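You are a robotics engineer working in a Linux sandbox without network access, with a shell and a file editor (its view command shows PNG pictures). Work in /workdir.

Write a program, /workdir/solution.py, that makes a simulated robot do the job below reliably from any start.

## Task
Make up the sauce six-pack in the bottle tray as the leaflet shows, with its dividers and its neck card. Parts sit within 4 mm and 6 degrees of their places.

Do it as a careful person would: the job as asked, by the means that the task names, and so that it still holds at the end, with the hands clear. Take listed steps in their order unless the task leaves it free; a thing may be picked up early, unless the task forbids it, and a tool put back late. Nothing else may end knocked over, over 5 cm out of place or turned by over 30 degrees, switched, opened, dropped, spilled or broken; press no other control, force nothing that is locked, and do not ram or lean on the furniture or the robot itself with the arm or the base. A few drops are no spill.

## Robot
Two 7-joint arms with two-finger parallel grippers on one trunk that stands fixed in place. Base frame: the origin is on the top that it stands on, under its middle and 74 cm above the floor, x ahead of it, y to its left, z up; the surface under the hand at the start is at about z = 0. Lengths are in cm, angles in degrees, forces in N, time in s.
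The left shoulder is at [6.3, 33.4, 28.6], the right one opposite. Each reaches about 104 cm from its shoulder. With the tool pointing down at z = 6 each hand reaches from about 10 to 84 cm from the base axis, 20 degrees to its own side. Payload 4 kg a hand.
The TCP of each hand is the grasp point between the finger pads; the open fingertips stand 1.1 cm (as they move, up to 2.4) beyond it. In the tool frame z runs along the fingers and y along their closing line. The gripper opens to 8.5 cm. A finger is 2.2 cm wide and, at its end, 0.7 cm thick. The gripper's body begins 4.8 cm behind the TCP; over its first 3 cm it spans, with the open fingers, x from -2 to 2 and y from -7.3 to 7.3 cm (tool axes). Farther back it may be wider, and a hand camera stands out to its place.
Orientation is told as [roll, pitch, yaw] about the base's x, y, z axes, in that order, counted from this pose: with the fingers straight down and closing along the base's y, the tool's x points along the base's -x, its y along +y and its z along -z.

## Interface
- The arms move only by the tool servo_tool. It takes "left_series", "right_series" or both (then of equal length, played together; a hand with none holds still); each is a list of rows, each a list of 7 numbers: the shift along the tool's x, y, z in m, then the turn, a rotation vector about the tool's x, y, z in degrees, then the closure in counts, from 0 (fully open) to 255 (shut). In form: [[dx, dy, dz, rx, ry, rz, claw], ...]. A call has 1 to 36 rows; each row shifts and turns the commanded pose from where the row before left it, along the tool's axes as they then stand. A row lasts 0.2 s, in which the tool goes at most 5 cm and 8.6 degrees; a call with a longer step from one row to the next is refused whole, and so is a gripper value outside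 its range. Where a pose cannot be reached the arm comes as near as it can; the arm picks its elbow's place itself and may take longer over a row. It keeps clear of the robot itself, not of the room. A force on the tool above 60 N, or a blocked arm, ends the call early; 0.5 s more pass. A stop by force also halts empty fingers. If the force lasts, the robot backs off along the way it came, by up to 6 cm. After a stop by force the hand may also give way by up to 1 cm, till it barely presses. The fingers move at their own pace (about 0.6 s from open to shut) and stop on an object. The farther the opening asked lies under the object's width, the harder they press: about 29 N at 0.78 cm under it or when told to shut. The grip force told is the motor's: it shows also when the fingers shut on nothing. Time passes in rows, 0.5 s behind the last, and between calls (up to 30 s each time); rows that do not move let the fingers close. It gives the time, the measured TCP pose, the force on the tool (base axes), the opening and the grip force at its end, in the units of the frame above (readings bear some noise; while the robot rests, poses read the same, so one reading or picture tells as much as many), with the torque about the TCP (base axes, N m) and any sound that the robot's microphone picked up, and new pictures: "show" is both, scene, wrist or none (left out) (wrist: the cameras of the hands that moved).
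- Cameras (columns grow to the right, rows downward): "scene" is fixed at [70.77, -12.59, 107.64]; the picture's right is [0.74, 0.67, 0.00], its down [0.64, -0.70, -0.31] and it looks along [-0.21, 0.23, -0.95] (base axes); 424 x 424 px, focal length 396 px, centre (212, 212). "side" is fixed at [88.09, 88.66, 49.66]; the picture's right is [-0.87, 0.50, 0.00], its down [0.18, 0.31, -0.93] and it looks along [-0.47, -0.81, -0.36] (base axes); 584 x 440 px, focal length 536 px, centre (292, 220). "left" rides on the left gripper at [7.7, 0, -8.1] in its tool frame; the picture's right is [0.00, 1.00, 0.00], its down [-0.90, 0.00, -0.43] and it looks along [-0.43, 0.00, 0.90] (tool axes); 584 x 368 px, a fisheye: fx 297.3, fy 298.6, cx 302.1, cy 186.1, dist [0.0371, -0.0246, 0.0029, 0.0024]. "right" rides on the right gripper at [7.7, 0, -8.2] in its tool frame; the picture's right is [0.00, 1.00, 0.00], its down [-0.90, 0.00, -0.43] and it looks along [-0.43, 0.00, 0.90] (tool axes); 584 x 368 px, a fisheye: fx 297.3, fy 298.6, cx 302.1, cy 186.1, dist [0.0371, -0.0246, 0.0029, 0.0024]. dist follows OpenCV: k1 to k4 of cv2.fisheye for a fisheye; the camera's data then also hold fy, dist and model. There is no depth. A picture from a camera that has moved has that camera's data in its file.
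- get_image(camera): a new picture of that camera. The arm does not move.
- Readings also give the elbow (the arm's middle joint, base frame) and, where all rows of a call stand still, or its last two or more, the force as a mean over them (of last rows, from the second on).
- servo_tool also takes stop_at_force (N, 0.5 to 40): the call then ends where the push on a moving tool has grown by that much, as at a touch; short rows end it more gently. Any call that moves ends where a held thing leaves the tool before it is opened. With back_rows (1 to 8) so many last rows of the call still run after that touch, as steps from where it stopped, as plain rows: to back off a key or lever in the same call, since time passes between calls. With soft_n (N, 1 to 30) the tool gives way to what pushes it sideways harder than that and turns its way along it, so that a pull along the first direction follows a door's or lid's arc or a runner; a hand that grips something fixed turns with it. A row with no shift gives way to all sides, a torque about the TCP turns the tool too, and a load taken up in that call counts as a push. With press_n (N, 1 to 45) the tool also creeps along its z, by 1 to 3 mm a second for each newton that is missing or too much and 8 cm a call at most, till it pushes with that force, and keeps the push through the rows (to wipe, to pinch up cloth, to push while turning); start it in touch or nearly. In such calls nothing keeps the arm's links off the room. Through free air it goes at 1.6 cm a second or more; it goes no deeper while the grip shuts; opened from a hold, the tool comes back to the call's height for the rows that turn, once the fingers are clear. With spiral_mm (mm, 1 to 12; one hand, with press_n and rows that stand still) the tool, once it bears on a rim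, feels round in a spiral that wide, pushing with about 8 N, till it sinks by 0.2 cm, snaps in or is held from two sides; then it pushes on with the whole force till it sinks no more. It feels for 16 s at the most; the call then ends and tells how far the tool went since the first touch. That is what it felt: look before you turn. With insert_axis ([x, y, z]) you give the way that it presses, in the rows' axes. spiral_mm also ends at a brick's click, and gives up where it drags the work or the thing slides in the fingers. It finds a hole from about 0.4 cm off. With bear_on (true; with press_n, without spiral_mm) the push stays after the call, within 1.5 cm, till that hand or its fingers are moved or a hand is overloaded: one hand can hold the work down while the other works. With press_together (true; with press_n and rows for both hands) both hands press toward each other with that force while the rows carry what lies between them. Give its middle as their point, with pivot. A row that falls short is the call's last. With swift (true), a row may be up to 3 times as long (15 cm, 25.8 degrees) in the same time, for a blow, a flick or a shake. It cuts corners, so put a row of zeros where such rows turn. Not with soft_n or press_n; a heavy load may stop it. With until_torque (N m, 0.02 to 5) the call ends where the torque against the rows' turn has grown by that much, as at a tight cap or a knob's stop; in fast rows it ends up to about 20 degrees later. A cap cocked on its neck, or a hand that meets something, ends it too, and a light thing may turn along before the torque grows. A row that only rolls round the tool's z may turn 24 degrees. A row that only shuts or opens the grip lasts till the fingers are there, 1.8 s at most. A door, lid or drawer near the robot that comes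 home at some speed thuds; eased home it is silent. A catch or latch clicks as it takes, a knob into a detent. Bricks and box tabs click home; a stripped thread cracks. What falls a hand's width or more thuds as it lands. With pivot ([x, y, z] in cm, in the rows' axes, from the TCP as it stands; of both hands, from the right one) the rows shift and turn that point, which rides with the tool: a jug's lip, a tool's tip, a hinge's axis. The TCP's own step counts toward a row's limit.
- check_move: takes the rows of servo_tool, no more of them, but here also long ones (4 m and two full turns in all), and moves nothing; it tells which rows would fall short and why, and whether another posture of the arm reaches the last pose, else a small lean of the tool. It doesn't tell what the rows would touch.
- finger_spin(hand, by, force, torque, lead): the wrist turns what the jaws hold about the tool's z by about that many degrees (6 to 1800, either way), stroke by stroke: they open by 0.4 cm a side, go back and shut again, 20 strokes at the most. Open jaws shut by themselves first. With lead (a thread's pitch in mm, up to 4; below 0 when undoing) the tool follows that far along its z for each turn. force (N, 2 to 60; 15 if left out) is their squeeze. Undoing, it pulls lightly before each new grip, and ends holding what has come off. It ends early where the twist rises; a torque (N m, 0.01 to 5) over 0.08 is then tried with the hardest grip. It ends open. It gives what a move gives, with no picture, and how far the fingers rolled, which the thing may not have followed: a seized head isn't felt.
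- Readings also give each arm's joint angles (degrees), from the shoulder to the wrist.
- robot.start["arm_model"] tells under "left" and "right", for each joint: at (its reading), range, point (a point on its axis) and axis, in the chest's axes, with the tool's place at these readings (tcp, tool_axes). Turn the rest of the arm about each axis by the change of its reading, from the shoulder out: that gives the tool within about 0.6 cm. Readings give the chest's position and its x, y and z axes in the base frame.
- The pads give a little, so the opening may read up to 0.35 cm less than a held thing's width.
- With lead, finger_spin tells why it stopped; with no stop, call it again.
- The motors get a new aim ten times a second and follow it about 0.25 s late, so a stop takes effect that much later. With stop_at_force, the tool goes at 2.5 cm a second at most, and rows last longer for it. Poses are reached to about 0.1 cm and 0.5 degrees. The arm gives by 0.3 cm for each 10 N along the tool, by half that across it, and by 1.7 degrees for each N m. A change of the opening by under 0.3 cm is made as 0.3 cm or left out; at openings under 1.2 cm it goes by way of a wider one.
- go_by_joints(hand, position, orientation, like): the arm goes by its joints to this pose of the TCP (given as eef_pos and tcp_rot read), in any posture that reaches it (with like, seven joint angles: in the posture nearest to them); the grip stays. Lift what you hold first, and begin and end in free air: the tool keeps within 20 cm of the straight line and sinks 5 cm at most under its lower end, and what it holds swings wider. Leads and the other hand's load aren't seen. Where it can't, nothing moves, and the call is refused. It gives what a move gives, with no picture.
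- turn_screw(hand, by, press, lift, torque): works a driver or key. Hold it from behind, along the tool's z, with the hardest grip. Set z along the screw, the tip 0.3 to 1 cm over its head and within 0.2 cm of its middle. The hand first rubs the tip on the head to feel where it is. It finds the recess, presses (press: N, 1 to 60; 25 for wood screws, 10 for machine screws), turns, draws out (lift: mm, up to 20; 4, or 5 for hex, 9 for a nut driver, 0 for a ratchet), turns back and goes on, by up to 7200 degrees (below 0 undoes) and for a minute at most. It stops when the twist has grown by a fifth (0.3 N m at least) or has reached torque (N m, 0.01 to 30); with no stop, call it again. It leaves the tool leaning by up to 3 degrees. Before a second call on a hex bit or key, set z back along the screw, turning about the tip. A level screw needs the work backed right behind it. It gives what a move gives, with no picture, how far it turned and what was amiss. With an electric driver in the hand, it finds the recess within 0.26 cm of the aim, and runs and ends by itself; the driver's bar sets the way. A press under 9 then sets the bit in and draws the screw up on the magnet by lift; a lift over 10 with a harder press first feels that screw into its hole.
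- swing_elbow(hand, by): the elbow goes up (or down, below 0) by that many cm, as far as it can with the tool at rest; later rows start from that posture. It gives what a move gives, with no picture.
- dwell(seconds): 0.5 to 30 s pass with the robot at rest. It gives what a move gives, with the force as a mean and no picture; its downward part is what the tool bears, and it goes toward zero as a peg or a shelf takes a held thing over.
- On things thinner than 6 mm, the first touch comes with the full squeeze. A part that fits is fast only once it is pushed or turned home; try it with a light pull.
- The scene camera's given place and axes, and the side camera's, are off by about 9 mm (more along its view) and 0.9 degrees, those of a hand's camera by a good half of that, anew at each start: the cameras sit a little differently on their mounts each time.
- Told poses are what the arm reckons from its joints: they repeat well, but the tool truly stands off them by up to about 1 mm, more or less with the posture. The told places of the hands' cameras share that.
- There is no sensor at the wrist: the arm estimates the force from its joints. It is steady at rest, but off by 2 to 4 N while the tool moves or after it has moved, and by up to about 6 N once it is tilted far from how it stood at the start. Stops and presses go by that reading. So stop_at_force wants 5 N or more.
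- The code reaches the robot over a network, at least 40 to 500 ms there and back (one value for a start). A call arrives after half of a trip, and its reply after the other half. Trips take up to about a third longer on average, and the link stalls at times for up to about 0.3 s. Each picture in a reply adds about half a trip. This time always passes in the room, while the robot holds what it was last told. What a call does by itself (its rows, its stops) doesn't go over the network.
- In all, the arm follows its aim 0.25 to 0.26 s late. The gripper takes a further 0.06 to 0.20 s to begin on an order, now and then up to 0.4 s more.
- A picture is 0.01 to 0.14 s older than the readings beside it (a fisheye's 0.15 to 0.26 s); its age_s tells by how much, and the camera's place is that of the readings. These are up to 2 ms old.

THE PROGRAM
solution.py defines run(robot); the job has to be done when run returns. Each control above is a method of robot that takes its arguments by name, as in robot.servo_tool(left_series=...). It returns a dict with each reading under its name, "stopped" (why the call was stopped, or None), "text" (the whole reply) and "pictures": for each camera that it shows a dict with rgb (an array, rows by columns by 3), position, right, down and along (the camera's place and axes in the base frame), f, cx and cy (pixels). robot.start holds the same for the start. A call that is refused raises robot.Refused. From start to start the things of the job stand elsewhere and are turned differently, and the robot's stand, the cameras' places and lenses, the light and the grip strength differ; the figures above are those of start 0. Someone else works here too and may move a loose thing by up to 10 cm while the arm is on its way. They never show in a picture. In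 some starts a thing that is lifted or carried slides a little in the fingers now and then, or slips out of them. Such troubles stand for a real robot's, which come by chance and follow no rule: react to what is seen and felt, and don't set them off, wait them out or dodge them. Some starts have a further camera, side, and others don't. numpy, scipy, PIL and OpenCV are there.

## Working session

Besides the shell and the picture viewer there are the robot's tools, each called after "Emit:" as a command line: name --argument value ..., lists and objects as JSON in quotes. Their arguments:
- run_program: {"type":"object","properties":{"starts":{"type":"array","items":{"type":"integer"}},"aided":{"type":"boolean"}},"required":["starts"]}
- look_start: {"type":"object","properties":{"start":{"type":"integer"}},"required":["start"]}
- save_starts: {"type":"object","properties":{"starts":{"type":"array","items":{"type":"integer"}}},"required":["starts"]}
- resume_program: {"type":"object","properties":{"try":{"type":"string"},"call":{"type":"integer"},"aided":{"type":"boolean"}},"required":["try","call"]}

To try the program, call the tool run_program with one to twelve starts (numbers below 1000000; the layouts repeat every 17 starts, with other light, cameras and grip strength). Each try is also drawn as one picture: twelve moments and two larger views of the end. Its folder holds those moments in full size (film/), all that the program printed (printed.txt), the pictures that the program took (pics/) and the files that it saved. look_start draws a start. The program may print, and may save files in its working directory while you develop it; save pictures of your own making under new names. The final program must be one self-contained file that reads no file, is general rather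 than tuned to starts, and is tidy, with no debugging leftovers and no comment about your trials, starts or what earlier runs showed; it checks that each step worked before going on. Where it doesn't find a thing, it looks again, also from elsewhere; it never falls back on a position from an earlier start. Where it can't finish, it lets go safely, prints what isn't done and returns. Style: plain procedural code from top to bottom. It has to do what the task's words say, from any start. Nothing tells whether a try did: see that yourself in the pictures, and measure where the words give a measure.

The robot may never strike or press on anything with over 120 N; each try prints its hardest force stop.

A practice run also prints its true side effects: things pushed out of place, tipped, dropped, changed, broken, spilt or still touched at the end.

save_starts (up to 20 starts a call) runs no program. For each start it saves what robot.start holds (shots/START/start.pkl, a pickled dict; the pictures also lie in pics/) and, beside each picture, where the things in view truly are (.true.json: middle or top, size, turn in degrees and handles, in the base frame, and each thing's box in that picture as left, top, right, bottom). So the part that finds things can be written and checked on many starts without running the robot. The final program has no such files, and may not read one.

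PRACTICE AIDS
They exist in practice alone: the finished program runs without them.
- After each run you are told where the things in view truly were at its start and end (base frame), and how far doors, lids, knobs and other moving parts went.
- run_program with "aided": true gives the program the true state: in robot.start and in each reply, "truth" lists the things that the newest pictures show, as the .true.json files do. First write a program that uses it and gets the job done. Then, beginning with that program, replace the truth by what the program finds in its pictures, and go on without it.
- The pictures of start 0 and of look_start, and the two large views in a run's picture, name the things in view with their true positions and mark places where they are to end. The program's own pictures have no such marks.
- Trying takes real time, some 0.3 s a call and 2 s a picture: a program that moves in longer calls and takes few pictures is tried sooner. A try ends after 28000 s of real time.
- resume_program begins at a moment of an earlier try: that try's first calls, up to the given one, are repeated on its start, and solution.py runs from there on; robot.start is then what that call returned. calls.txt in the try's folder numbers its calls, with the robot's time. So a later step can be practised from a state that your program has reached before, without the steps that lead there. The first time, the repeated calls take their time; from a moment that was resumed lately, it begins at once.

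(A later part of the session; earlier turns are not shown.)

```bash
cd /workdir; cat src/10_base.py src/15_shapes.py src/20_arm.py
```

```text
"""Make up the sauce six-pack: dividers, bottles and neck card, in the leaflet's order.

Lengths are in cm. A pose is a 4 x 4 matrix in the base frame. The frame of a part has its
origin in the middle of its foot, x along its length and z up.
"""
import functools
import itertools
import time
import warnings

import cv2
import numpy as np
from numpy.lib.stride_tricks import sliding_window_view
from scipy.ndimage import uniform_filter
from scipy.spatial import ConvexHull
from scipy.spatial.transform import Rotation

warnings.filterwarnings("ignore", "Gimbal lock")

# ---------------------------------------------------------------- the parts

PITCH = 5.3
TRAY = (8.1, 5.45, 5.2)
TRAY_FRAME = (10.1, 7.45, 0.6)
TRAY_FLOOR = 0.3
RACK = (4.0, 5.6, 2.0)
RACK_GROOVES = (-4, 0, 4)
RACK_FLOOR = 0.6
DIVIDER_HEIGHT = 5.8
DIVIDER_HALF = {"long": 8.6, "short": 5.95}
BOTTLE_HEIGHT = 12.9
BOTTLE_RADIUS = 2.3
BOTTLE_SHOULDER = 7.4
CAP_RADIUS = 1.3
NECK_CARD = (7.8, 5.15, 6.4)
NECK_CARD_SEAT = 9.3
COLOURS = ("green", "red", "yellow")
NAMES = {"tray": "tray", "rack": "divider rack", "leaflet": "leaflet", "long": "long divider", "short": "short divider",
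         "card": "neck card", **{colour: colour + " bottle" for colour in COLOURS}}

# The leaflet's steps: the part, and its place in the tray (x, y, z, yaw).
STEPS = [
    ("long", (0, 0, TRAY_FLOOR, 0)),
    ("short", (-PITCH / 2, 0, TRAY_FLOOR, 90)),
    ("short", (PITCH / 2, 0, TRAY_FLOOR, 90)),
    ("green", (0, PITCH / 2, TRAY_FLOOR, 0)),
    ("green", (0, -PITCH / 2, TRAY_FLOOR, 0)),
    ("red", (PITCH, PITCH / 2, TRAY_FLOOR, 0)),
    ("red", (-PITCH, -PITCH / 2, TRAY_FLOOR, 0)),
    ("yellow", (-PITCH, PITCH / 2, TRAY_FLOOR, 0)),
    ("yellow", (PITCH, -PITCH / 2, TRAY_FLOOR, 0)),
    ("card", (0, 0, NECK_CARD_SEAT, 0)),
]

HANDS = ("left", "right")
OPEN = 8.5
PICTURE_AGE = 0.3


class Trouble(Exception):
    """A step that did not work."""


# ---------------------------------------------------------------- poses

def frame(x=0.0, y=0.0, z=0.0, yaw=0.0, pitch=0.0, roll=0.0):
    T = np.eye(4)
    T[:3, :3] = Rotation.from_euler("xyz", [roll, pitch, yaw], degrees=True).as_matrix()
    T[:3, 3] = x, y, z
    return T


DOWN = frame(pitch=180)
inv = np.linalg.inv


def nudge(v):
    """The pose of a shift v[:3] and a rotation vector v[3:] in degrees."""
    T = np.eye(4)
    T[:3, :3] = cv2.Rodrigues(np.radians(np.asarray(v[3:6], float)))[0]
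    T[:3, 3] = v[:3]
    return T


def twist(T):
    """The inverse of nudge."""
    return np.r_[T[:3, 3], Rotation.from_matrix(T[:3, :3]).as_rotvec(degrees=True)]


def carry(T, points):
    return np.asarray(points, float) @ T[:3, :3].T + T[:3, 3]


def raised(T, height):
    T = np.array(T)
    T[..., 2, 3] += height
    return T


def yaw_of(T):
    return np.degrees(np.arctan2(T[1, 0], T[0, 0]))


def lean_of(T):
    return np.degrees(np.arccos(np.clip(T[..., 2, 2], -1, 1)))


def norm(v):
    return np.sqrt(np.sum(np.square(v), axis=-1))


def upright(T, z):
    """The same pose, standing straight at a height."""
    return frame(T[0, 3], T[1, 3], z, yaw_of(T))


# ---------------------------------------------------------------- shapes

def slab(*sections):
    """The corners of a convex piece, from its level sections (half length, half width, height)."""
    return np.array([(a * x, b * y, z) for x, y, z in sections for a in (-1, 1) for b in (-1, 1)], float)


def lathe(*sections):
    """Points on a convex round piece, from its sections (radius, height)."""
    return np.array([(r * np.cos(a), r * np.sin(a), z) for r, z in sections for a in np.radians(range(0, 360, 15))])


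def block(x, y, z):
    return slab((x, y, 0), (x, y, z))


def divider_shape(half):
    body = half - 0.9
    return [slab((body - 0.4, 0.15, 0), (body, 0.15, 0.8), (body, 0.15, 3.2)),
            slab((half, 0.15, 3.1), (half, 0.15, DIVIDER_HEIGHT))]


# Each kind of thing as a camera sees it: a union of convex pieces, less its holes.
BOTTLE = [lathe((2.15, 0), (2.23, 0.4), (2.23, 7.7), (1.85, 8.4), (1.06, 9.7)), lathe((1.06, 9), (1.06, 11.5)),
          lathe((1.25, 11.25), (1.25, BOTTLE_HEIGHT))]
LEAFLET_BOARD = frame(0, -9.63, 0, roll=-29.7)
SHAPES = {"tray": [block(*TRAY_FRAME), block(*TRAY)],
          "rack": [block(*RACK)],
          "leaflet": [carry(LEAFLET_BOARD, block(21.2, 0.15, 30.6)), block(21.2, 9.63, 0.2)],
          "card": [block(*NECK_CARD[:2], 0.3), slab((5, 0.15, 0.3), (4.5, 0.15, 5.6), (3.7, 0.15, NECK_CARD[2]))],
          **{kind: divider_shape(half) for kind, half in DIVIDER_HALF.items()},
          **{colour: BOTTLE for colour in COLOURS}}
HOLES = {"card": [lathe((1.55, 0.15)) + (x, y, 0) for x in (-PITCH, 0, PITCH) for y in (-PITCH / 2, PITCH / 2)]}
HOLE_CENTRES = np.array([hole.mean(0) for hole in HOLES["card"]])
TRAY_WALLS = ([block(TRAY[0], 0.15, TRAY[2]) + (0, s * (TRAY[1] - 0.15), 0) for s in (-1, 1)]
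              + [block(0.15, *TRAY[1:]) + (s * (TRAY[0] - 0.15), 0, 0) for s in (-1, 1)])


@functools.lru_cache(None)
def faces_of(kind):
    """The convex pieces of a thing, each with the planes of its faces."""
    pieces = [SHAPES[kind][0], *TRAY_WALLS] if kind == "tray" else SHAPES[kind]
    return [(piece, np.unique(ConvexHull(piece).equations.round(4), axis=0)) for piece in pieces]


def middle_of(kind):
    corners = np.concatenate(SHAPES[kind])
    return (corners.min(0) + corners.max(0)) / 2


def centre_of(thing):
    return carry(thing["pose"], middle_of(thing["kind"]))


# ---------------------------------------------------------------- kinematics

def arm_model(start, hand):
    """Joint axes and tool pose of an arm that stands straight up."""
    told = start["arm_model"][hand]
    chest = np.eye(4)
    chest[:3, :3] = np.array(start["chest axes"]).T
    chest[:3, 3] = start["chest position"]
    tool = np.eye(4)
    tool[:3, :3] = Rotation.from_matrix(np.array(told["tool_axes"]).T).as_matrix()
    tool[:3, 3] = told["tcp"]
    axes = np.array(told["axis"]) @ chest[:3, :3].T
    arm = {"point": carry(chest, told["point"]), "axis": axes / norm(axes)[:, None], "tool": chest @ tool}
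    tools, points, axes = forward(arm, -np.radians(told["at"])[None])
    return {"point": points[0], "axis": axes[0], "tool": tools[0], "range": np.radians(told["range"])}


def turns(axis, angles):
    K = np.cross(np.eye(3), axis)
    return np.eye(3) + np.sin(angles)[:, None, None] * K + (1 - np.cos(angles))[:, None, None] * (K @ K)


def forward(arm, q):
    """Tool poses, joint points and joint axes for rows of joint angles."""
    T = np.tile(np.eye(4), (len(q), 1, 1))
    step = T.copy()
    points, axes = [], []
    for point, axis, angles in zip(arm["point"], arm["axis"], q.T):
        points.append(T[:, :3, :3] @ point + T[:, :3, 3])
        axes.append(T[:, :3, :3] @ axis)
        step[:, :3, :3] = turns(axis, angles)
        step[:, :3, 3] = point - step[:, :3, :3] @ point
        T = T @ step
    return T @ arm["tool"], np.stack(points, 1), np.stack(axes, 1)


def track(arm, q, goals, rounds=4):
    """The least change of the joints that brings the tool to the goals, and whether it does."""
    for _ in range(rounds + 1):
        T, points, axes = forward(arm, q)
        turn = 0.5 * np.cross(T[:, :3, :3], goals[:, :3, :3], axis=1).sum(2)
        miss = np.c_[(goals[:, :3, 3] - T[:, :3, 3]) / 30, turn]
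        J = np.concatenate([np.cross(axes, T[:, None, :3, 3] - points) / 30, axes], 2)
        change = J @ np.linalg.solve(J.transpose(0, 2, 1) @ J + 1e-4 * np.eye(6), miss[..., None])
        q = q + np.clip(change[..., 0], -0.4, 0.4)
    return q, norm(miss) < 2e-3


def postures(arm, goals, swivels=(0, -30, 30, -60, 60)):
    """Elbow-up postures for tool poses: the joint angles and the index of each one's goal."""
    index, swivel, flip = (np.array(v) for v in zip(*itertools.product(range(len(goals)), swivels, (1, -1))))
    goals = np.asarray(goals)[index]
    height = arm["point"][:, 2]
    upper, fore, hand = height[3] - height[1], height[5] - height[3], arm["tool"][2, 3] - height[5]
    wrist = goals[:, :3, 3] - hand * goals[:, :3, 2] - [*arm["point"][0, :2], height[1]]
    a = np.zeros((len(index), 7))
    a[:, 2] = np.radians(swivel)
    a[:, 3] = np.arccos(np.clip((norm(wrist) ** 2 - upper ** 2 - fore ** 2) / (2 * upper * fore), -1, 0.99))
    out, up = fore * np.sin(a[:, 3]), upper + fore * np.cos(a[:, 3])
    ahead, aside = out * np.cos(a[:, 2]), out * np.sin(a[:, 2])
    a[:, 1] = np.arccos(np.clip(wrist[:, 2] / np.hypot(ahead, up), -1, 1)) - np.arctan2(ahead, up)
    a[:, 0] = np.arctan2(wrist[:, 1], wrist[:, 0]) - np.arctan2(aside, ahead * np.cos(a[:, 1]) + up * np.sin(a[:, 1]))
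    signs = np.sign(arm["axis"].sum(1))
    M = (forward(arm, a * signs)[0][:, :3, :3] @ arm["tool"][:3, :3].T).transpose(0, 2, 1)
    M = M @ goals[:, :3, :3] @ arm["tool"][:3, :3].T
    a[:, 4] = np.arctan2(flip * M[:, 1, 2], flip * M[:, 0, 2])
    a[:, 5] = flip * np.arccos(np.clip(M[:, 2, 2], -1, 1))
    a[:, 6] = np.arctan2(flip * M[:, 2, 1], -flip * M[:, 2, 0])
    q, reached = track(arm, a * signs, goals)
    q = (q + np.pi) % (2 * np.pi) - np.pi
    good = reached & (joint_room(arm, q).min(1) > np.radians(2)) & (np.abs(q[:, 4]) < np.radians(125))
    return q[good], index[good]


def joint_room(arm, q):
    return np.minimum(q - arm["range"][:, 0], arm["range"][:, 1] - q)


# ---------------------------------------------------------------- clearance

def finger_reach(opening):
    """How far the fingertips stand beyond the TCP."""
    return 2.3 - 1.2 * (opening / OPEN) ** 2.5


def hand_balls(opening):
    """Balls (x, y, z, radius) that fill the hand, in the tool frame."""
    tip, half = finger_reach(opening), opening / 2
    balls = [(0, 0, -11.5, 4.1), (0, 0, -16, 4.1), (0, 0, -21, 4.2), (0, 0, -26, 4.5), (0, 0, -31, 5.4),
             (5.3, 0, -11, 2.0), (-4.2, 0, -10, 2.4)]
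    for s in (-1, 1):
        balls += [(0, 2 * s, -7.2, 2.6), (7.9, s, -9.8, 2.2), (6, 2.6 * s, -15.2, 2.7),
                  (0, s * (half + 1.7), tip - 5.1, 1.65), (0, s * (4.8 + 0.1 * opening), -6.2 - 0.2 * opening, 1.7),
                  (0, s * (3.3 + 0.3 * opening), -4.5 - 0.15 * opening, 1.6)]
        for x in (-0.55, 0.55):
            balls += [(x, s * (half + 0.35), tip - 0.5, 0.55), (x, s * (half + 0.65), tip - 1.5, 0.65),
                      (x, s * (half + 0.65), tip - 2.9, 0.7)]
    return np.array(balls)


def link_balls(points):
    """Balls along the upper arm and the forearm, for rows of joint points."""
    balls = [np.c_[points[:, a] + share * (points[:, b] - points[:, a]), np.full(len(points), radius)]
             for a, b, share, radius in [(1, 3, 0, 6.8), (1, 3, 0.2, 6.8), (1, 3, 0.4, 5.5), (1, 3, 0.6, 5.0),
                                         (1, 3, 0.8, 6.3), (1, 3, 1, 6.8), (3, 5, 0.25, 6.0), (3, 5, 0.5, 4.5),
                                         (3, 5, 0.75, 4.5)]]
    return np.stack(balls, 1)


def solid(T, x, y, z, radius=0.0):
    """A box over the ranges x, y and z of the frame T, grown sideways by a radius."""
    low, high = np.array([x, y, z], float).T
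    return inv(T @ frame(*(low + high) / 2))[:3], (high - low) / 2, radius


def fixed_solids(arms):
    """The camera mast and the two arm bases."""
    solids = [solid(frame(), (0, 0), (0, 0), (0, 9), 5.6), solid(frame(), (-9, 4), (0, 0), (8, 12.5), 4.0),
              solid(frame(-0.5, 0, 11, pitch=-12.5), (0, 0), (0, 0), (0, 63), 3.5),
              solid(frame(-13, 0, 80), (-3, 3), (-7, 7), (-9, 9), 5.0)]
    for arm in arms.values():
        solids.append(solid(frame(*arm["point"][0, :2]), (-2, 0), (0, 0), (0, 26), 5.2))
    return solids


def distance_to(solids, points, table=True):
    """The distance from each point to the nearest solid, or to the table."""
    nearest = points[..., 2] + (0 if table else np.inf)
    for into, half, radius in solids:
        d = np.abs(points @ into[:, :3].T + into[:, 3]) - half
        side = np.hypot(np.maximum(d[..., 0], 0), np.maximum(d[..., 1], 0)) - radius
        side += np.minimum(np.maximum(d[..., 0], d[..., 1]), 0)
        gap = np.hypot(np.maximum(side, 0), np.maximum(d[..., 2], 0)) + np.minimum(np.maximum(side, d[..., 2]), 0)
        nearest = np.minimum(nearest, gap)
    return nearest


def ball_room(solids, balls):
    """The least gap between a set of balls and the solids or the table, for rows of them."""
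    return (distance_to(solids, balls[..., :3]) - balls[..., 3]).min(1)


def ball_gap(a, b):
    """The least gap between two sets of balls, for rows of them."""
    squares = norm(a[..., :, None, :3]) ** 2 + norm(b[..., None, :, :3]) ** 2
    apart = np.sqrt(np.abs(squares - 2 * a[..., :3] @ np.swapaxes(b[..., :3], -1, -2)))
    return (apart - a[..., :, None, 3] - b[..., None, :, 3]).min((1, 2))


def placed_balls(tools, balls):
    centres = balls[:, :3] @ tools[:, :3, :3].transpose(0, 2, 1) + tools[:, None, :3, 3]
    return np.concatenate([centres, np.broadcast_to(balls[:, 3:], (len(tools), len(balls), 1))], 2)


def surroundings(job, hand, opening, solids, load=None, other=None):
    """What a move of one arm has to keep apart: its hand and load, the solids and the other arm.

    other is the posture of the other arm, if that is not its present one.
    """
    q = joints(job, other_hand(hand)) if other is None else other
    tool, points, _ = forward(job["arms"][other_hand(hand)], q[None])
    balls = hand_balls(opening)
    if load is not None:
        balls = np.r_[balls, np.c_[load, np.full(len(load), 0.2)]]
    return {"arm": job["arms"][hand], "balls": balls, "solids": solids + job["fixed"],
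            "other": np.r_[link_balls(points)[0], placed_balls(tool, hand_balls(OPEN))[0]]}


def clearance(room, q):
    """The least gap between the arm and anything else, for rows of joint angles."""
    if len(q) > 300:
        return np.concatenate([clearance(room, half) for half in np.array_split(q, 2)])
    tools, points, _ = forward(room["arm"], q)
    hand, links = placed_balls(tools, room["balls"]), link_balls(points)
    return np.minimum.reduce([ball_room(room["solids"], np.concatenate([hand, links[:, 2:]], 1)),
                              ball_gap(hand, links[:, :4]) - 0.5,
                              ball_gap(np.concatenate([hand, links], 1), room["other"]) - 1.0])


def other_hand(hand):
    return HANDS[1 - HANDS.index(hand)]


# ---------------------------------------------------------------- planning

def strain(arm, q):
    """How awkward postures are: near joint limits, with a straight wrist or with the elbow swung out."""
    near_limit = np.maximum(1 - joint_room(arm, q) / np.radians([25, 15, 25, 10, 25, 10, 20]), 0)
    straight = np.maximum(1 - np.abs(q[:, [5, 3]]) / np.radians([20, 35]), 0)
    return 3 * (near_limit ** 2).sum(1) + 2 * (straight ** 2).sum(1) + 0.7 * q[:, 2] ** 2 + 0.15 * q[:, 4] ** 2


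def backed(tools, distance):
    """Tool poses moved out of their grips: upward where the fingers close sideways, else back along them."""
    tools = np.array(tools)
    tools[..., :3, 3] += distance * np.where(np.abs(tools[..., 2, 1:2]) < 0.1, (0, 0, 1), -tools[..., :3, 2])
    return tools


def strokes(room, goals, height, least=0.1):
    """Postures from which the tool can go in a straight line of some length into one of the goals.

    Returns the joint angles at the top of each stroke, the index of its goal and its cost.
    """
    arm, goals = room["arm"], np.asarray(goals)
    free = np.flatnonzero(ball_room(room["solids"], placed_balls(goals, room["balls"])) > least)
    if not len(free):
        return np.zeros((0, 7)), free, np.zeros(0)
    q, index = postures(arm, goals[free])
    index = free[index]
    cost = np.zeros(len(q))
    steps = int(np.ceil(height / 3))
    for step in range(steps + 1):
        if not len(q):
            break
        before = q
        q, good = track(arm, q, backed(goals[index], height * step / max(steps, 1)), 2)
        gap = clearance(room, q)
        swing = np.abs(q - before).max(1)
        good &= (gap > least) & (joint_room(arm, q).min(1) > np.radians(2)) & (swing < np.radians(20))
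        cost = np.maximum(cost, strain(arm, q) + 8 * swing ** 2 + 2 * np.maximum(1 - gap / 2.5, 0) ** 2)
        q, index, cost = q[good], index[good], cost[good]
    return q, index, cost


def travel(a, b):
    """A measure of the time between postures."""
    return np.abs(a - b).max(-1) + 0.2 * norm((a - b)[..., :6])


def between(a, b, step=2.0):
    change = np.degrees(np.abs(b - a)) * [1, 1, 1, 1, 0.6, 0.6, 0.25]
    return np.linspace(a, b, int(change.max() / step) + 2)


def route(room, start, goal, keep=None):
    """Postures to go through, in straight lines of the joints, without touching anything.

    keep is a direction in the tool frame that has to stay roughly upright on the way.
    """
    arm = room["arm"]
    ends = np.array([start, goal])
    end_gaps = clearance(room, ends)
    end_tools = forward(arm, ends)[0]

    def passable(a, b):
        q = between(a, b)
        tools = forward(arm, q)[0]
        if keep is not None and (tools[:, 2, :3] @ keep).min() < np.cos(np.radians(30)):
            return False
        away = norm(tools[:, None, :3, 3] - end_tools[:, :3, 3])
        needed = np.minimum((end_gaps - 0.3 + 0.1 * away).min(1), 1.5)
        return bool(np.all(clearance(room, q) > needed))

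    if passable(start, goal):
        return [goal]
    random = np.random.default_rng(0)
    for spread in (0.3, 0.6, 1.0, 1.5):
        count = 150
        share = random.choice([0, 0, 0.25, 0.5, 0.75, 1, 1], (count, 1))
        q = start + share * (goal - start)
        tools = forward(arm, q)[0]
        tools[:, :3, 3] += spread * np.c_[random.normal(0, 8, (count, 2)), random.uniform(0, 20, count)]
        q = track(arm, q, tools, 6)[0]
        q = np.clip(q, arm["range"][:, 0] + 0.1, arm["range"][:, 1] - 0.1)
        q = q[clearance(room, q) > 1.5]
        q = q[np.argsort(travel(start, q) + travel(q, goal) + forward(arm, q)[0][:, 2, 3] / 40)][:60]
        firsts, lasts = [], []
        for via in q:
            first, last = passable(start, via), passable(via, goal)
            if first and last:
                return [via, goal]
            firsts += [via] * first
            lasts += [via] * last
        pairs = sorted(itertools.product(firsts, lasts),
                       key=lambda p: travel(start, p[0]) + travel(*p) + travel(p[1], goal))
        for first, last in pairs[:60]:
            if passable(first, last):
                return [first, last, goal]
    return None


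# ---------------------------------------------------------------- moving

def joints(job, hand):
    return np.radians(job["reading"][hand + "_joint angles"])


def tool_pose(job, hand):
    roll, pitch, yaw = job["reading"][hand + "_tcp_rot"]
    return frame(*job["reading"][hand + "_eef_pos"], yaw, pitch, roll) @ DOWN


def opening_of(job, hand):
    return job["reading"][hand + "_opening"]


def rows_to(job, hand, goal, step):
    """Rows of servo_tool from the commanded pose straight to the goal."""
    T = job["aim"][hand]
    shift = goal[:3, 3] - T[:3, 3]
    turn = twist(inv(T) @ goal)[3:]
    count = int(max(norm(shift) / step, norm(turn) / (2 * step))) + 1
    rows = []
    for _ in range(count):
        move = np.r_[T[:3, :3].T @ shift, turn] / count
        rows.append([*(move[:3] / 100).tolist(), *move[3:].tolist(), job["claw"][hand]])
        T = T @ nudge(move)
    return rows


def slide_to(job, hand, goal, step=3.0, **options):
    """Move the tool in a straight line. Returns why it stopped early, or None."""
    rows = rows_to(job, hand, goal, step)
    for first in range(0, len(rows), 36):
        job["reading"] = job["robot"].servo_tool(**{hand + "_series": rows[first:first + 36]}, show="none", **options)
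        stopped = job["reading"]["stopped"]
        if stopped:
            break
    now = tool_pose(job, hand)
    miss = twist(inv(goal) @ now)
    if not stopped and (norm(miss[:3]) > 0.6 or norm(miss[3:]) > 2.5):
        stopped = "fell short"
    job["aim"][hand] = now if stopped else goal
    return stopped


def set_grip(job, hand, opening):
    job["claw"][hand] = int(round(255 * (1 - opening / OPEN)))
    job["reading"] = job["robot"].servo_tool(**{hand + "_series": [[0] * 6 + [job["claw"][hand]]]}, show="none")
    return opening_of(job, hand)


def pieces(arm, a, b):
    """Cut a line of the joints so that the tool stays close to a straight line on each piece."""
    places = forward(arm, np.linspace(a, b, 15))[0][:, :3, 3]
    bow = norm(places - np.linspace(places[0], places[-1], 15)).max()
    if bow < 14 and places[:, 2].min() > min(places[0, 2], places[-1, 2]) - 3:
        return [b]
    return pieces(arm, a, (a + b) / 2) + pieces(arm, (a + b) / 2, b)


def swing_to(job, hand, q):
    """One move by the joints. Returns why it did not arrive, or None."""
    goal = forward(job["arms"][hand], q[None])[0][0]
    angles = Rotation.from_matrix((goal @ DOWN)[:3, :3]).as_euler("xyz", degrees=True)
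    try:
        job["reading"] = job["robot"].go_by_joints(hand=hand, position=goal[:3, 3].tolist(),
                                                   orientation=angles.tolist(), like=np.degrees(q).tolist())
    except job["robot"].Refused:
        return "refused"
    stopped = job["reading"]["stopped"]
    job["aim"][hand] = tool_pose(job, hand) if stopped else goal
    if not stopped and np.abs(joints(job, hand) - q).max() > np.radians(25):
        return "another posture"
    return stopped


def follow(job, hand, way):
    """Go through the postures of a route, halving a move that is refused. Returns why it did not arrive, or None."""
    for via in way:
        ahead = pieces(job["arms"][hand], joints(job, hand), via)
        while ahead:
            stopped = swing_to(job, hand, ahead[0])
            if stopped == "refused" and np.abs(ahead[0] - joints(job, hand)).max() > np.radians(10):
                ahead.insert(0, (joints(job, hand) + ahead[0]) / 2)
            elif stopped:
                return stopped
            else:
                del ahead[0]
    return None


def rest_posture(job, hand):
    """The arm turned out to its own side with the hand high, clear of the work and of the other arm."""
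    arm = job["arms"][hand]
    q = np.radians([0, -10, 0, 85, 0, 100, 0.0])
    q[0] = np.radians(105) * np.sign(arm["point"][0, 1]) * np.sign(arm["axis"][0, 2])
    q[6] = np.clip(joints(job, hand)[6], -2.5, 2.5)
    return q
```

```bash
cd /workdir; cat src/40_plan.py
```

```text
# ---------------------------------------------------------------- obstacles

def solids_of(thing):
    """The room that a thing takes up."""
    kind, T = thing["kind"], thing["pose"]
    if thing["lost"]:
        height, radius = (27, 35) if kind == "leaflet" else (14, 15)
        return [solid(upright(T, 0), (0, 0), (0, 0), (0, height), radius)]
    if kind in COLOURS:
        return [solid(T, (0, 0), (0, 0), (0, z), r) for z, r in ((8.6, BOTTLE_RADIUS), (BOTTLE_HEIGHT, CAP_RADIUS))]
    if kind in DIVIDER_HALF:
        half = DIVIDER_HALF[kind]
        return [solid(T, (-half, half), (-0.15, 0.15), (0, DIVIDER_HEIGHT))]
    if kind == "card":
        x, y, z = NECK_CARD
        return [solid(T, (-x, x), (-y, y), (0, 0.3)), solid(T, (-5, 5), (-0.15, 0.15), (0, z))]
    if kind == "tray":
        x, y, z = TRAY
        walls = [solid(T, (-x, x), sorted((s * y, s * (y - 0.3))), (0, z)) for s in (-1, 1)]
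        walls += [solid(T, sorted((s * x, s * (x - 0.3))), (-y, y), (0, z)) for s in (-1, 1)]
        x, y, z = TRAY_FRAME
        return walls + [solid(T, (-x, x), (-y, y), (0, z))]
    if kind == "rack":
        x, y, z = RACK
        return [solid(T, (-x, x), (-y, y), (0, z))]
    board = T @ LEAFLET_BOARD
    return [solid(board, (-21.6, 21.6), (-0.3, 3), (-1, 8)), solid(board, (-22, 22), (-0.7, 3), (8, 31.3)),
            solid(T, (-21.6, 21.6), (-1, 10), (0, 13)), solid(T, (-21.6, 21.6), (-9, 0), (0, 1))]


def solids_except(job, *left_out):
    return [s for thing in job["things"] if not any(thing is t for t in left_out) for s in solids_of(thing)]


def outline_points(kind):
    """Points over the outside of a part, in its frame."""
    if kind in COLOURS:
        return lathe((BOTTLE_RADIUS, 0), (BOTTLE_RADIUS, 3.8), (BOTTLE_RADIUS, 7.7), (CAP_RADIUS, BOTTLE_HEIGHT))[::3]
    if kind == "card":
        x, y, _ = NECK_CARD
        return np.array([(a, b, 0) for a in np.linspace(-x, x, 8) for b in np.linspace(-y, y, 5)])
    half = DIVIDER_HALF[kind]
    return np.array([(a, 0, z) for a in np.linspace(-half, half, 9) for z in (0, 2.9, DIVIDER_HEIGHT)])


# ---------------------------------------------------------------- grips

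LIFT = 7.5
PARTED = 3.0
LEANS = (0, -10, 10, -20, 20, -30, 30, -40, 40, -48, 48)


def stands(part):
    return lean_of(part["pose"]) < 12


def grip_at(spot, lean, widths, cost, beyond=0.9, roll=0, spin=0):
    """A tool pose in the frame of a part, with the part's width there and the openings that take and free it."""
    return {"tool": frame(*spot, roll=roll) @ frame(yaw=spin, pitch=lean) @ DOWN @ frame(z=-beyond), "cost": cost,
            **dict(zip(("width", "around", "release"), widths))}


@functools.lru_cache(None)
def usual_grips(kind):
    """The grips from above by which a part goes into the tray. The hand may lean along its pads."""
    if kind in COLOURS:
        return [grip_at((0, 0, 11.95), lean, (2.6, 5.0, 3.5), 0) for lean in LEANS]
    if kind == "card":
        return [grip_at((x, 0, NECK_CARD[2] - 0.7), lean, (0.3, 3.0, 1.2), 0.3 * abs(x), 1.2)
                for lean in LEANS for x in (0, -2.4, 2.4)]
    return [grip_at((x, 0, DIVIDER_HEIGHT - 1.1), lean, (0.3, 2.6, 1.5), 0.3 * abs(x))
            for lean in LEANS for x in ((0, -4.8, 4.8) if kind == "long" else (-2.2, 2.2))]


@functools.lru_cache(None)
def rescue_grips(kind):
    """The grips for a part that has fallen over."""
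    plate, sides = (0.3, 2.0, 2.0), (-1, 1)
    if kind in COLOURS:
        holds = [(5.8, (4.6, 7.0, 6.5), 0), (5.8, (4.6, 5.4, 5.4), 2), (2.5, (4.6, 5.6, 5.6), 3),
                 (12.0, (2.6, 3.4, 3.4), 20)]
        grips = [grip_at((0, 0, height), s * lean, widths, cost)
                 for height, widths, cost in holds for lean in (25, 45, 55, 70, 90, 115, 145) for s in sides]
    elif kind == "card":
        grips = [grip_at((x, -s * (NECK_CARD[1] - 0.2), 0.15), lean, plate, 1, 0.9, 90 * s)
                 for x in (-PITCH / 2, PITCH / 2) for s in sides for lean in (0, -30, 30)]
    else:
        body = DIVIDER_HALF[kind] - 0.9
        holds = [(7.4, 0.9, 0, 2), (7.2, 1.75, 0, 3), (6.4, 1.75, 0, 5)]
        holds += [(7.2, 1.2, s * lean, 4) for s in sides for lean in (25, 50)]
        grips = [grip_at((x, 0, DIVIDER_HEIGHT / 2), lean, (DIVIDER_HEIGHT, around, around), cost, beyond, 90 * s)
                 for x in (0, 1.6 - body, body - 1.6) for s in sides for around, beyond, lean, cost in holds]
        grips += [grip_at((s * (body - 0.6), 0, z), s * lean, plate, 1)
                  for s in sides for z, lean in ((4.4, 65), (4.4, 90), (1.6, 90), (1.6, 125))]
        grips += [grip_at((x, 0, 0.8), lean, plate, 1) for x in (2 - body, body - 2) for lean in (150, 180, 210)]
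    own = solids_of({"kind": kind, "pose": frame(), "lost": False})
    balls = [placed_balls(grip["tool"][None], hand_balls(grip["around"]))[0] for grip in grips]
    return [grip for grip, b in zip(grips, balls) if np.all(distance_to(own, b[:, :3], table=False) > b[:, 3])]


def drag_grips(part):
    """Ways to set the parted fingertips on a lying part, or on the table beside a divider to push it.

    On a divider the pads lie across its slots, in which they would wedge.
    """
    parted, tips, leans = (PARTED,) * 3, finger_reach(PARTED) + 0.2, (0, -15, 15)
    if part["kind"] in COLOURS:
        return [grip_at((0, 0, 4), s * (90 + lean), parted, 0, tips + 2.05) for s in (-1, 1) for lean in leans]
    end, side = DIVIDER_HALF[part["kind"]], DIVIDER_HEIGHT / 2
    top = centre_of(part)[2] + 0.15 + 2.2 * norm(part["pose"][:2, 1])
    spots = [((end + gap, y, 0), spin, 0) for y in (0, -1, 1) for gap, spin in ((1.7, 0), (2.9, 90))]
    spots += [((0, side + 1.7, 0), 90, 0), ((0, side + 2.9, 0), 0, 0)]
    spots += [((x, 0, top), spin, 30) for x in (0, 2.5) for spin in (0, 50, -50)]
    return [grip_at(spot, lean, parted, cost, tips + 0.02 * abs(lean), 0, spin + half_turn)
            for spot, spin, cost in spots for lean in leans for half_turn in (0, 180)]


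def drag_frame(part):
    """The frame of those grips: a bottle's own, or one on the table under the middle of a divider."""
    return part["pose"] if part["kind"] in COLOURS else frame(*centre_of(part)[:2], 0, yaw_of(part["pose"]))


def grips_for(part):
    kind = part["kind"]
    if stands(part):
        return usual_grips(kind)
    return rescue_grips(kind) + (usual_grips(kind) if kind not in COLOURS or lean_of(part["pose"]) < 45 else [])


def likenesses(kind, T):
    """The turns that leave a part at a pose looking the same. A fallen bottle's first one has y level."""
    if kind not in COLOURS:
        return [frame(), frame(yaw=180)]
    first, step = (0, 30) if lean_of(T) < 1 else (np.degrees(np.arctan2(T[2, 1], T[2, 0])), 15)
    return [frame(yaw=first + yaw) for yaw in range(0, 360, step)]


def options(job, hand, part, T, grips, opening, height=LIFT, other=None):
    """Ways to reach a part at the pose T, each with the joint angles from which the hand goes in."""
    other = rest_posture(job, other_hand(hand)) if other is None else other
    found = []
    for width, wide in sorted({(grip["width"], grip[opening]) for grip in grips}):
        room = surroundings(job, hand, wide, solids_except(job, part), other=other)
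        pairs = [(grip, turn) for turn in likenesses(part["kind"], T) for grip in grips
                 if (grip["width"], grip[opening]) == (width, wide)]
        goals = np.array([T @ turn @ grip["tool"] for grip, turn in pairs])
        shut = np.flatnonzero(ball_room(room["solids"], placed_balls(goals, hand_balls(width))) > 0)
        tilt = 180 - lean_of(goals)
        awkward = (tilt / 28) ** 2 + 0.25 * (tilt > 3) + 4 * np.abs(goals[:, 2, 1])
        q, index, cost = strokes(room, goals[shut], height)
        found += [{"hand": hand, "q": angles, "grip": pairs[i][0], "turn": pairs[i][1], "cost": c + awkward[i]}
                  for angles, i, c in zip(q, shut[index], cost)]
    return found


def tool_at(pose, way):
    return pose @ way["turn"] @ way["grip"]["tool"]


def grips_in(ways):
    return list({id(way["grip"]): way["grip"] for way in ways}.values())


def pairings(job, part, place, takes, puts):
    """Transfers made of a way to take a part and a way to put it with the same grip, best first."""
    plans = []
    for grip in grips_in(puts):
        firsts, seconds = ([way for way in ways if way["grip"] is grip] for ways in (takes, puts))
        if not firsts:
            continue
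        hand = firsts[0]["hand"]
        q, r = (np.array([way["q"] for way in ways]) for ways in (firsts, seconds))
        cost = np.add.outer(*[[way["cost"] for way in ways] for ways in (firsts, seconds)]) + grip["cost"]
        cost += 0.15 * travel(joints(job, hand), q)[:, None] + 0.4 * travel(q[:, None], r) + (hand != job["busy"])
        for i in np.argsort(cost.min(1))[:3]:
            plans.append({"part": part, "hand": hand, "grip": grip, "place": place, "cost": cost[i].min(),
                          "take": firsts[i], "put": seconds[cost[i].argmin()], "onward": None})
    return sorted(plans, key=lambda plan: plan["cost"])


def burden(plan):
    """The points of a held part in the tool frame, and the direction there that has to stay upright."""
    into = inv(plan["grip"]["tool"])
    level = stands(plan["part"]) and lean_of(plan["place"]) < 1
    return {"load": carry(into, outline_points(plan["part"]["kind"])), "keep": into[:3, 2] if level else None}


def cheapest(plans):
    return min(filter(None, plans), key=lambda plan: plan["cost"], default=None)


def first_passable(job, plans):
    """The best of some plans that has a free way from its part to its place."""
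    for plan in sorted(plans, key=lambda plan: plan["cost"])[:6]:
        hand, held = plan["hand"], burden(plan)
        room = surroundings(job, hand, plan["grip"]["width"], solids_except(job, plan["part"]), held["load"],
                            rest_posture(job, other_hand(hand)))
        if route(room, plan["take"]["q"], plan["put"]["q"], held["keep"]):
            return plan
    return None


def ways_to_take(job, part):
    return {hand: options(job, hand, part, part["pose"], grips_for(part), "around") for hand in HANDS}


def plan_direct(job, part, takes, place):
    """A transfer by one arm."""
    plans = []
    for hand in HANDS:
        puts = options(job, hand, part, place, grips_in(takes[hand]), "release")
        plans += pairings(job, part, place, takes[hand], puts)
    return first_passable(job, plans)


def plan_handover(job, part, takes, place):
    """A transfer in which one hand holds a fallen part out, so that the other can take it by its top."""
    spots = np.array(list(itertools.product((40, 30, 50, 60), (0, -15, 15, -30, 30), (13, 20, 30, 40))), float)
    spots = spots[distance_to(solids_except(job, part), spots, table=False) > 10]
    spots = spots[np.argsort(norm((spots - (40, 0, 0)) * (1, 1, 1.5)))]
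    puts = {hand: options(job, hand, part, place, usual_grips(part["kind"]), "release") for hand in HANDS}
    givers = [hand for hand in HANDS if takes[hand] and puts[other_hand(hand)]]
    for spot, yaw, giver in itertools.product(spots[:30], (0, 40, -40), givers):
        taker = other_hand(giver)
        pose = frame(*spot, yaw, roll=45 if giver == "left" else -45)
        offers = options(job, giver, part, pose, grips_in(takes[giver]), "around", 0)
        for plan in pairings(job, part, pose, takes[giver], offers)[:8:2]:
            catches = options(job, taker, part, pose, grips_in(puts[taker]), "around", other=plan["put"]["q"])
            onward = pairings(job, part, place, [way for way in catches if way["cost"] < 9], puts[taker])
            if onward and first_passable(job, [plan]) and first_passable(job, onward):
                return {**plan, "onward": first_passable(job, onward)}
    return None


def free_spots(job, part):
    """Bare places on the table where a part can be set down, the handiest first."""
    spots = np.array([(x, y, 1.0) for x in range(0, 80, 5) for y in range(-60, 61, 5)])
    gaps = distance_to(solids_except(job, part) + job["fixed"], spots, table=False)
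    good = (gaps > (7 if part["kind"] in COLOURS else 11)) & (inside_edge(job["edge"], spots) > 12)
    cost = norm(spots - centre_of(part)) + 0.5 * norm(spots - job["tray"]["pose"][:3, 3]) - 4 * np.minimum(gaps, 14)
    chosen = []
    for spot in spots[good][np.argsort(cost[good])]:
        if all(norm(spot - other) > 9 for other in chosen):
            chosen.append(spot)
    return [frame(x, y, 0, yaw_of(job["tray"]["pose"])) for x, y, _ in chosen[:10]]


def lying(kind, yaw):
    """The pose of a bottle or divider that lies on the table with its middle over the origin."""
    attitude = frame(z=BOTTLE_RADIUS, pitch=-90) if kind in COLOURS else frame(z=0.15, roll=90)
    return frame(yaw=yaw) @ attitude @ frame(*-middle_of(kind))


def detours_for(job, part, takes, place, detours):
    """Transfers to free spots from which a part gets on to its place."""
    kind, pose = part["kind"], part["pose"]
    spots = free_spots(job, part)
    rests = [(spot, 0) for spot in spots if kind not in DIVIDER_HALF or stands(part)]
    if detours > 1 and kind != "card" and not stands(part):
        rests += [(spot @ lying(kind, yaw), int(kind in COLOURS)) for spot in spots[:5] for yaw in (0, 90, 180, 270)]
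    for rest, further in rests:
        plan = plan_direct(job, part, takes, rest)
        part["pose"] = rest
        rest_of_way = plan and plan_for(job, part, place, further)
        part["pose"] = pose
        if rest_of_way:
            yield {**plan, "cost": plan["cost"] + rest_of_way["cost"] + 2}


def plan_for(job, part, place, detours=2):
    """The next transfer on a part's way to a place: straight there, by both hands or by way of a free spot."""
    takes = ways_to_take(job, part)
    if not any(takes.values()):
        return None
    plan = plan_direct(job, part, takes, place)
    if not plan and part["kind"] not in COLOURS and not stands(part):
        plan = plan_handover(job, part, takes, place)
    if detours and (not plan or plan["cost"] > 20):
        plan = cheapest([plan, *itertools.islice(detours_for(job, part, takes, place, detours), 2 * detours - 1)])
    return plan


def plan_clearing(job, part):
    """A transfer that moves away a loose part which keeps the hands from another."""
    neighbours = [thing for thing in loose_parts(job) if thing is not part and thing["kind"] not in DIVIDER_HALF]
    for neighbour in sorted(neighbours, key=lambda thing: norm(centre_of(thing) - centre_of(part))):
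        takes = ways_to_take(job, neighbour) if norm(centre_of(neighbour) - centre_of(part)) < 16 else None
        for spot in free_spots(job, neighbour) if takes else []:
            plan = norm(spot[:3, 3] - centre_of(part)) > 20 and plan_direct(job, neighbour, takes, spot)
            if plan:
                return plan
    return None


def drag_shifts(job, part):
    """The shifts over the table that are open to a lying part, and how much room it gains with each."""
    yaws = yaw_of(drag_frame(part)) + np.arange(0, 360, 10)
    shifts = np.array([length * frame(yaw=yaw)[:3, 0] for length in (3, 6, 10, 16) for yaw in yaws])
    points = shifts[:, None, None] * np.linspace(0, 1, 11)[:, None, None]
    points = points + carry(part["pose"], outline_points(part["kind"]))
    gaps = distance_to(solids_except(job, part) + job["fixed"], points, table=False)
    freedom = np.minimum(gaps, 5).mean(2) + np.minimum(gaps, 3).min(2)
    good = gaps.min((1, 2)) > min(gaps[0, 0].min(), 0.5) - (0.1 if part["kind"] in COLOURS else 0.4)
    good &= inside_edge(job["edge"], points[:, -1]).min(1) > 4
    return list(zip(shifts[good], (freedom[:, -1] - freedom[:, 0] - 0.05 * norm(shifts))[good]))


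def drags_for(job, part):
    """The slides over the table that a hand can give a lying part, the most useful first."""
    T, shifts, plans = drag_frame(part), drag_shifts(job, part), []
    for hand in HANDS:
        ways = options(job, hand, part, T, drag_grips(part), "around")
        if not ways:
            continue
        room = surroundings(job, hand, PARTED, solids_except(job, part), other=rest_posture(job, other_hand(hand)))
        starts, goals = np.array([way["q"] for way in ways]), np.array([tool_at(T, way) for way in ways])
        costs = np.array([way["cost"] + way["grip"]["cost"] for way in ways])
        inward = (centre_of(part) - goals[:, :3, 3] - finger_reach(PARTED) * goals[:, :3, 2]) * (1, 1, 0)
        for shift, gain in shifts:
            suited = np.flatnonzero((norm(inward) < 3.5) | (inward @ shift > 0.95 * norm(inward) * norm(shift)))
            suited = suited[np.argsort(costs[suited])[:40]]
            q, cost = starts[suited], costs[suited]
            for share in np.linspace(0, 1, 6) if len(suited) else []:
                q, reached = track(room["arm"], q, frame(*share * shift) @ goals[suited])
                cost[~reached | (clearance(room, q) < 0.1) | (joint_room(room["arm"], q).min(1) < 0.05)] = np.inf
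            if np.isfinite(cost).any():
                way = ways[suited[cost.argmin()]]
                plans.append({"part": part, "hand": hand, "grip": way["grip"], "take": way, "put": None,
                              "shift": shift, "gain": gain, "cost": 0.03 * cost.min() - gain})
    return sorted(plans, key=lambda plan: plan["cost"])


def dragged(job, part, shift):
    """The pose of a part after a slide. A divider falls flat where there is room for that."""
    if part["kind"] in DIVIDER_HALF:
        flat = frame(*shift) @ drag_frame(part) @ lying(part["kind"], 0)
        if distance_to(solids_except(job, part), carry(flat, outline_points(part["kind"])), table=False).min() > 0:
            return flat
    return frame(*shift) @ part["pose"]


def plan_drag(job, part):
    """A slide that brings a lying part to where it can be gripped, or at least into the open."""
    if part["kind"] == "card" or stands(part) or centre_of(part)[2] > 3.2 or not job["drags"]:
        return None
    plans, pose = drags_for(job, part), part["pose"]
    for plan in plans[:80]:
        part["pose"] = dragged(job, part, plan["shift"])
        takes = sum(ways_to_take(job, part).values(), [])
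        part["pose"] = pose
        if sum(way["cost"] + way["grip"]["cost"] < 10 for way in takes) > 3:
            return plan
    return next((plan for plan in plans if plan["gain"] > 0.1), None)


def places(job):
    return [(kind, job["tray"]["pose"] @ frame(*offset)) for kind, offset in STEPS]


def sits_at(thing, kind, place):
    off = inv(place) @ thing["pose"]
    square = lean_of(off) < 6 and (kind in COLOURS or abs(off[1, 0]) < 0.1)
    return thing["kind"] == kind and not thing["lost"] and norm(off[:3, 3]) < 0.55 and square


def open_steps(job):
    return [step for step in places(job) if not any(sits_at(thing, *step) for thing in job["things"])]


def loose_parts(job):
    return [thing for thing in job["things"] if thing["kind"] not in ("tray", "rack", "leaflet")
            and not any(sits_at(thing, *step) for step in places(job))]


def plan_step(job, kind, place):
    """The next transfer toward a step of the leaflet. What has fallen on the tray or over comes first."""
    parts = [part for part in loose_parts(job) if part["kind"] == kind]
    into_tray = inv(job["tray"]["pose"])
    on_tray = [part for part in parts if np.all(np.abs(carry(into_tray, centre_of(part))[:2]) < TRAY[:2])]
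    fallen = [part for part in parts if not stands(part)]
    for group in [on_tray] if on_tray else [fallen, [part for part in parts if stands(part)]]:
        plan = cheapest(plan_for(job, part, place) for part in group)
        if not plan or plan["cost"] > 28:
            plan = next(filter(None, (plan_drag(job, part) for part in group)), plan)
        if plan:
            return plan
    for part in on_tray or parts:
        plan = plan_clearing(job, part)
        if plan:
            return plan
    for part in parts:
        part["lost"] = True
    raise Trouble(f"no arm can bring the {NAMES[kind]} to its place")


# ---------------------------------------------------------------- going and looking

CAMERA = frame(7.7, 0, -8.15)
CAMERA_SIGHT = frame(pitch=-16.5)[:3, 2]


def go(job, hand, q, solids, load=None, keep=None):
    """Bring an arm to a posture through free air."""
    for _ in range(2):
        room = surroundings(job, hand, opening_of(job, hand), solids, load)
        way = route(room, joints(job, hand), q, keep)
        if way is None:
            raise Trouble(f"the {hand} arm finds no free way")
        stopped = follow(job, hand, way)
        if stopped != "another posture":
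            break
    if stopped:
        raise Trouble(f"the {hand} arm did not arrive ({stopped})")


def make_way(job, hand):
    """Put the other arm to rest, so that this one can work."""
    other = other_hand(hand)
    rest = rest_posture(job, other)
    if np.abs(joints(job, other) - rest).max() > np.radians(15):
        go(job, other, rest, solids_except(job))
    job["busy"] = hand


def robot_balls(job, camera):
    """Balls round all of the robot that a camera may see."""
    balls = [(0, 0, 1.5, 7), (0, 0, 7, 7), *[(-0.22 * z, 0, 11 + z, 6) for z in range(0, 72, 6)]]
    for hand, arm in job["arms"].items():
        tool, points, _ = forward(arm, joints(job, hand)[None])
        fingers = [(0, s * (opening_of(job, hand) / 2 + 0.5), z, 1.6) for s in (-1, 1) for z in (1, -1, -3)]
        body = [(0, 0, -z, r) for z, r in ((3, 8), (12, 10), (22, 5), (31, 5.5))]
        balls += [*[(*arm["point"][0, :2], z, 5.5) for z in (4, 11, 18)], *link_balls(points)[0],
                  *placed_balls(tool, np.array(fingers if hand == camera else body, float))[0]]
    return balls


def view_of(job, camera, picture):
    return make_view(picture, job["mounts"].setdefault(camera, np.zeros(6)), robot_balls(job, camera))


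def look(job, camera):
    if camera in HANDS:
        time.sleep(PICTURE_AGE)
    return view_of(job, camera, job["robot"].get_image(camera=camera)["pictures"][camera])


def look_round(job, hand, target, distances, count, solids, leans=(0, 15, -15)):
    """Views of a target through a hand's camera, from as different sides as the arm reaches."""
    goals, costs = [], []
    for distance, yaw, lean in itertools.product(distances, range(0, 360, 30), leans):
        goals.append(frame(*target, yaw, lean) @ DOWN @ frame(*(-distance * CAMERA_SIGHT)) @ inv(CAMERA))
        costs.append(((lean - leans[0]) / 20) ** 2 + abs(distance - distances[0]) / 8)
    q, index, cost = strokes(surroundings(job, hand, opening_of(job, hand), solids), goals, 0, least=1.5)
    cost, sides = cost + np.array(costs)[index], np.array(goals)[index, :3, 0]
    views = []
    for _ in range(count + 2 if len(q) else 0):
        i = np.argmin(cost + 0.5 * travel(joints(job, hand), q))
        cost += 3 * np.maximum(sides @ sides[i], 0) ** 2
        if route(surroundings(job, hand, opening_of(job, hand), solids), joints(job, hand), q[i]):
            go(job, hand, q[i], solids)
            views.append(look(job, hand))
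        if len(views) == count:
            break
    return views


def look_aside(job, hand):
    """A view from beside the hand's place, where the faces of a divider under it show. The hand stays there."""
    solids = solids_except(job)
    room = surroundings(job, hand, opening_of(job, hand), solids)
    goals = np.array([raised(job["aim"][hand] @ frame(y=y), z) for z in (2, 6, 11) for y in (9, -9, 6, -6)])
    q, reached = track(room["arm"], np.tile(joints(job, hand), (len(goals), 1)), goals, 6)
    for posture in q[reached & (joint_room(room["arm"], q).min(1) > 0.05) & (clearance(room, q) > 1.5)]:
        if route(room, joints(job, hand), posture):
            go(job, hand, posture, solids)
            return [look(job, hand)]
    return []
```

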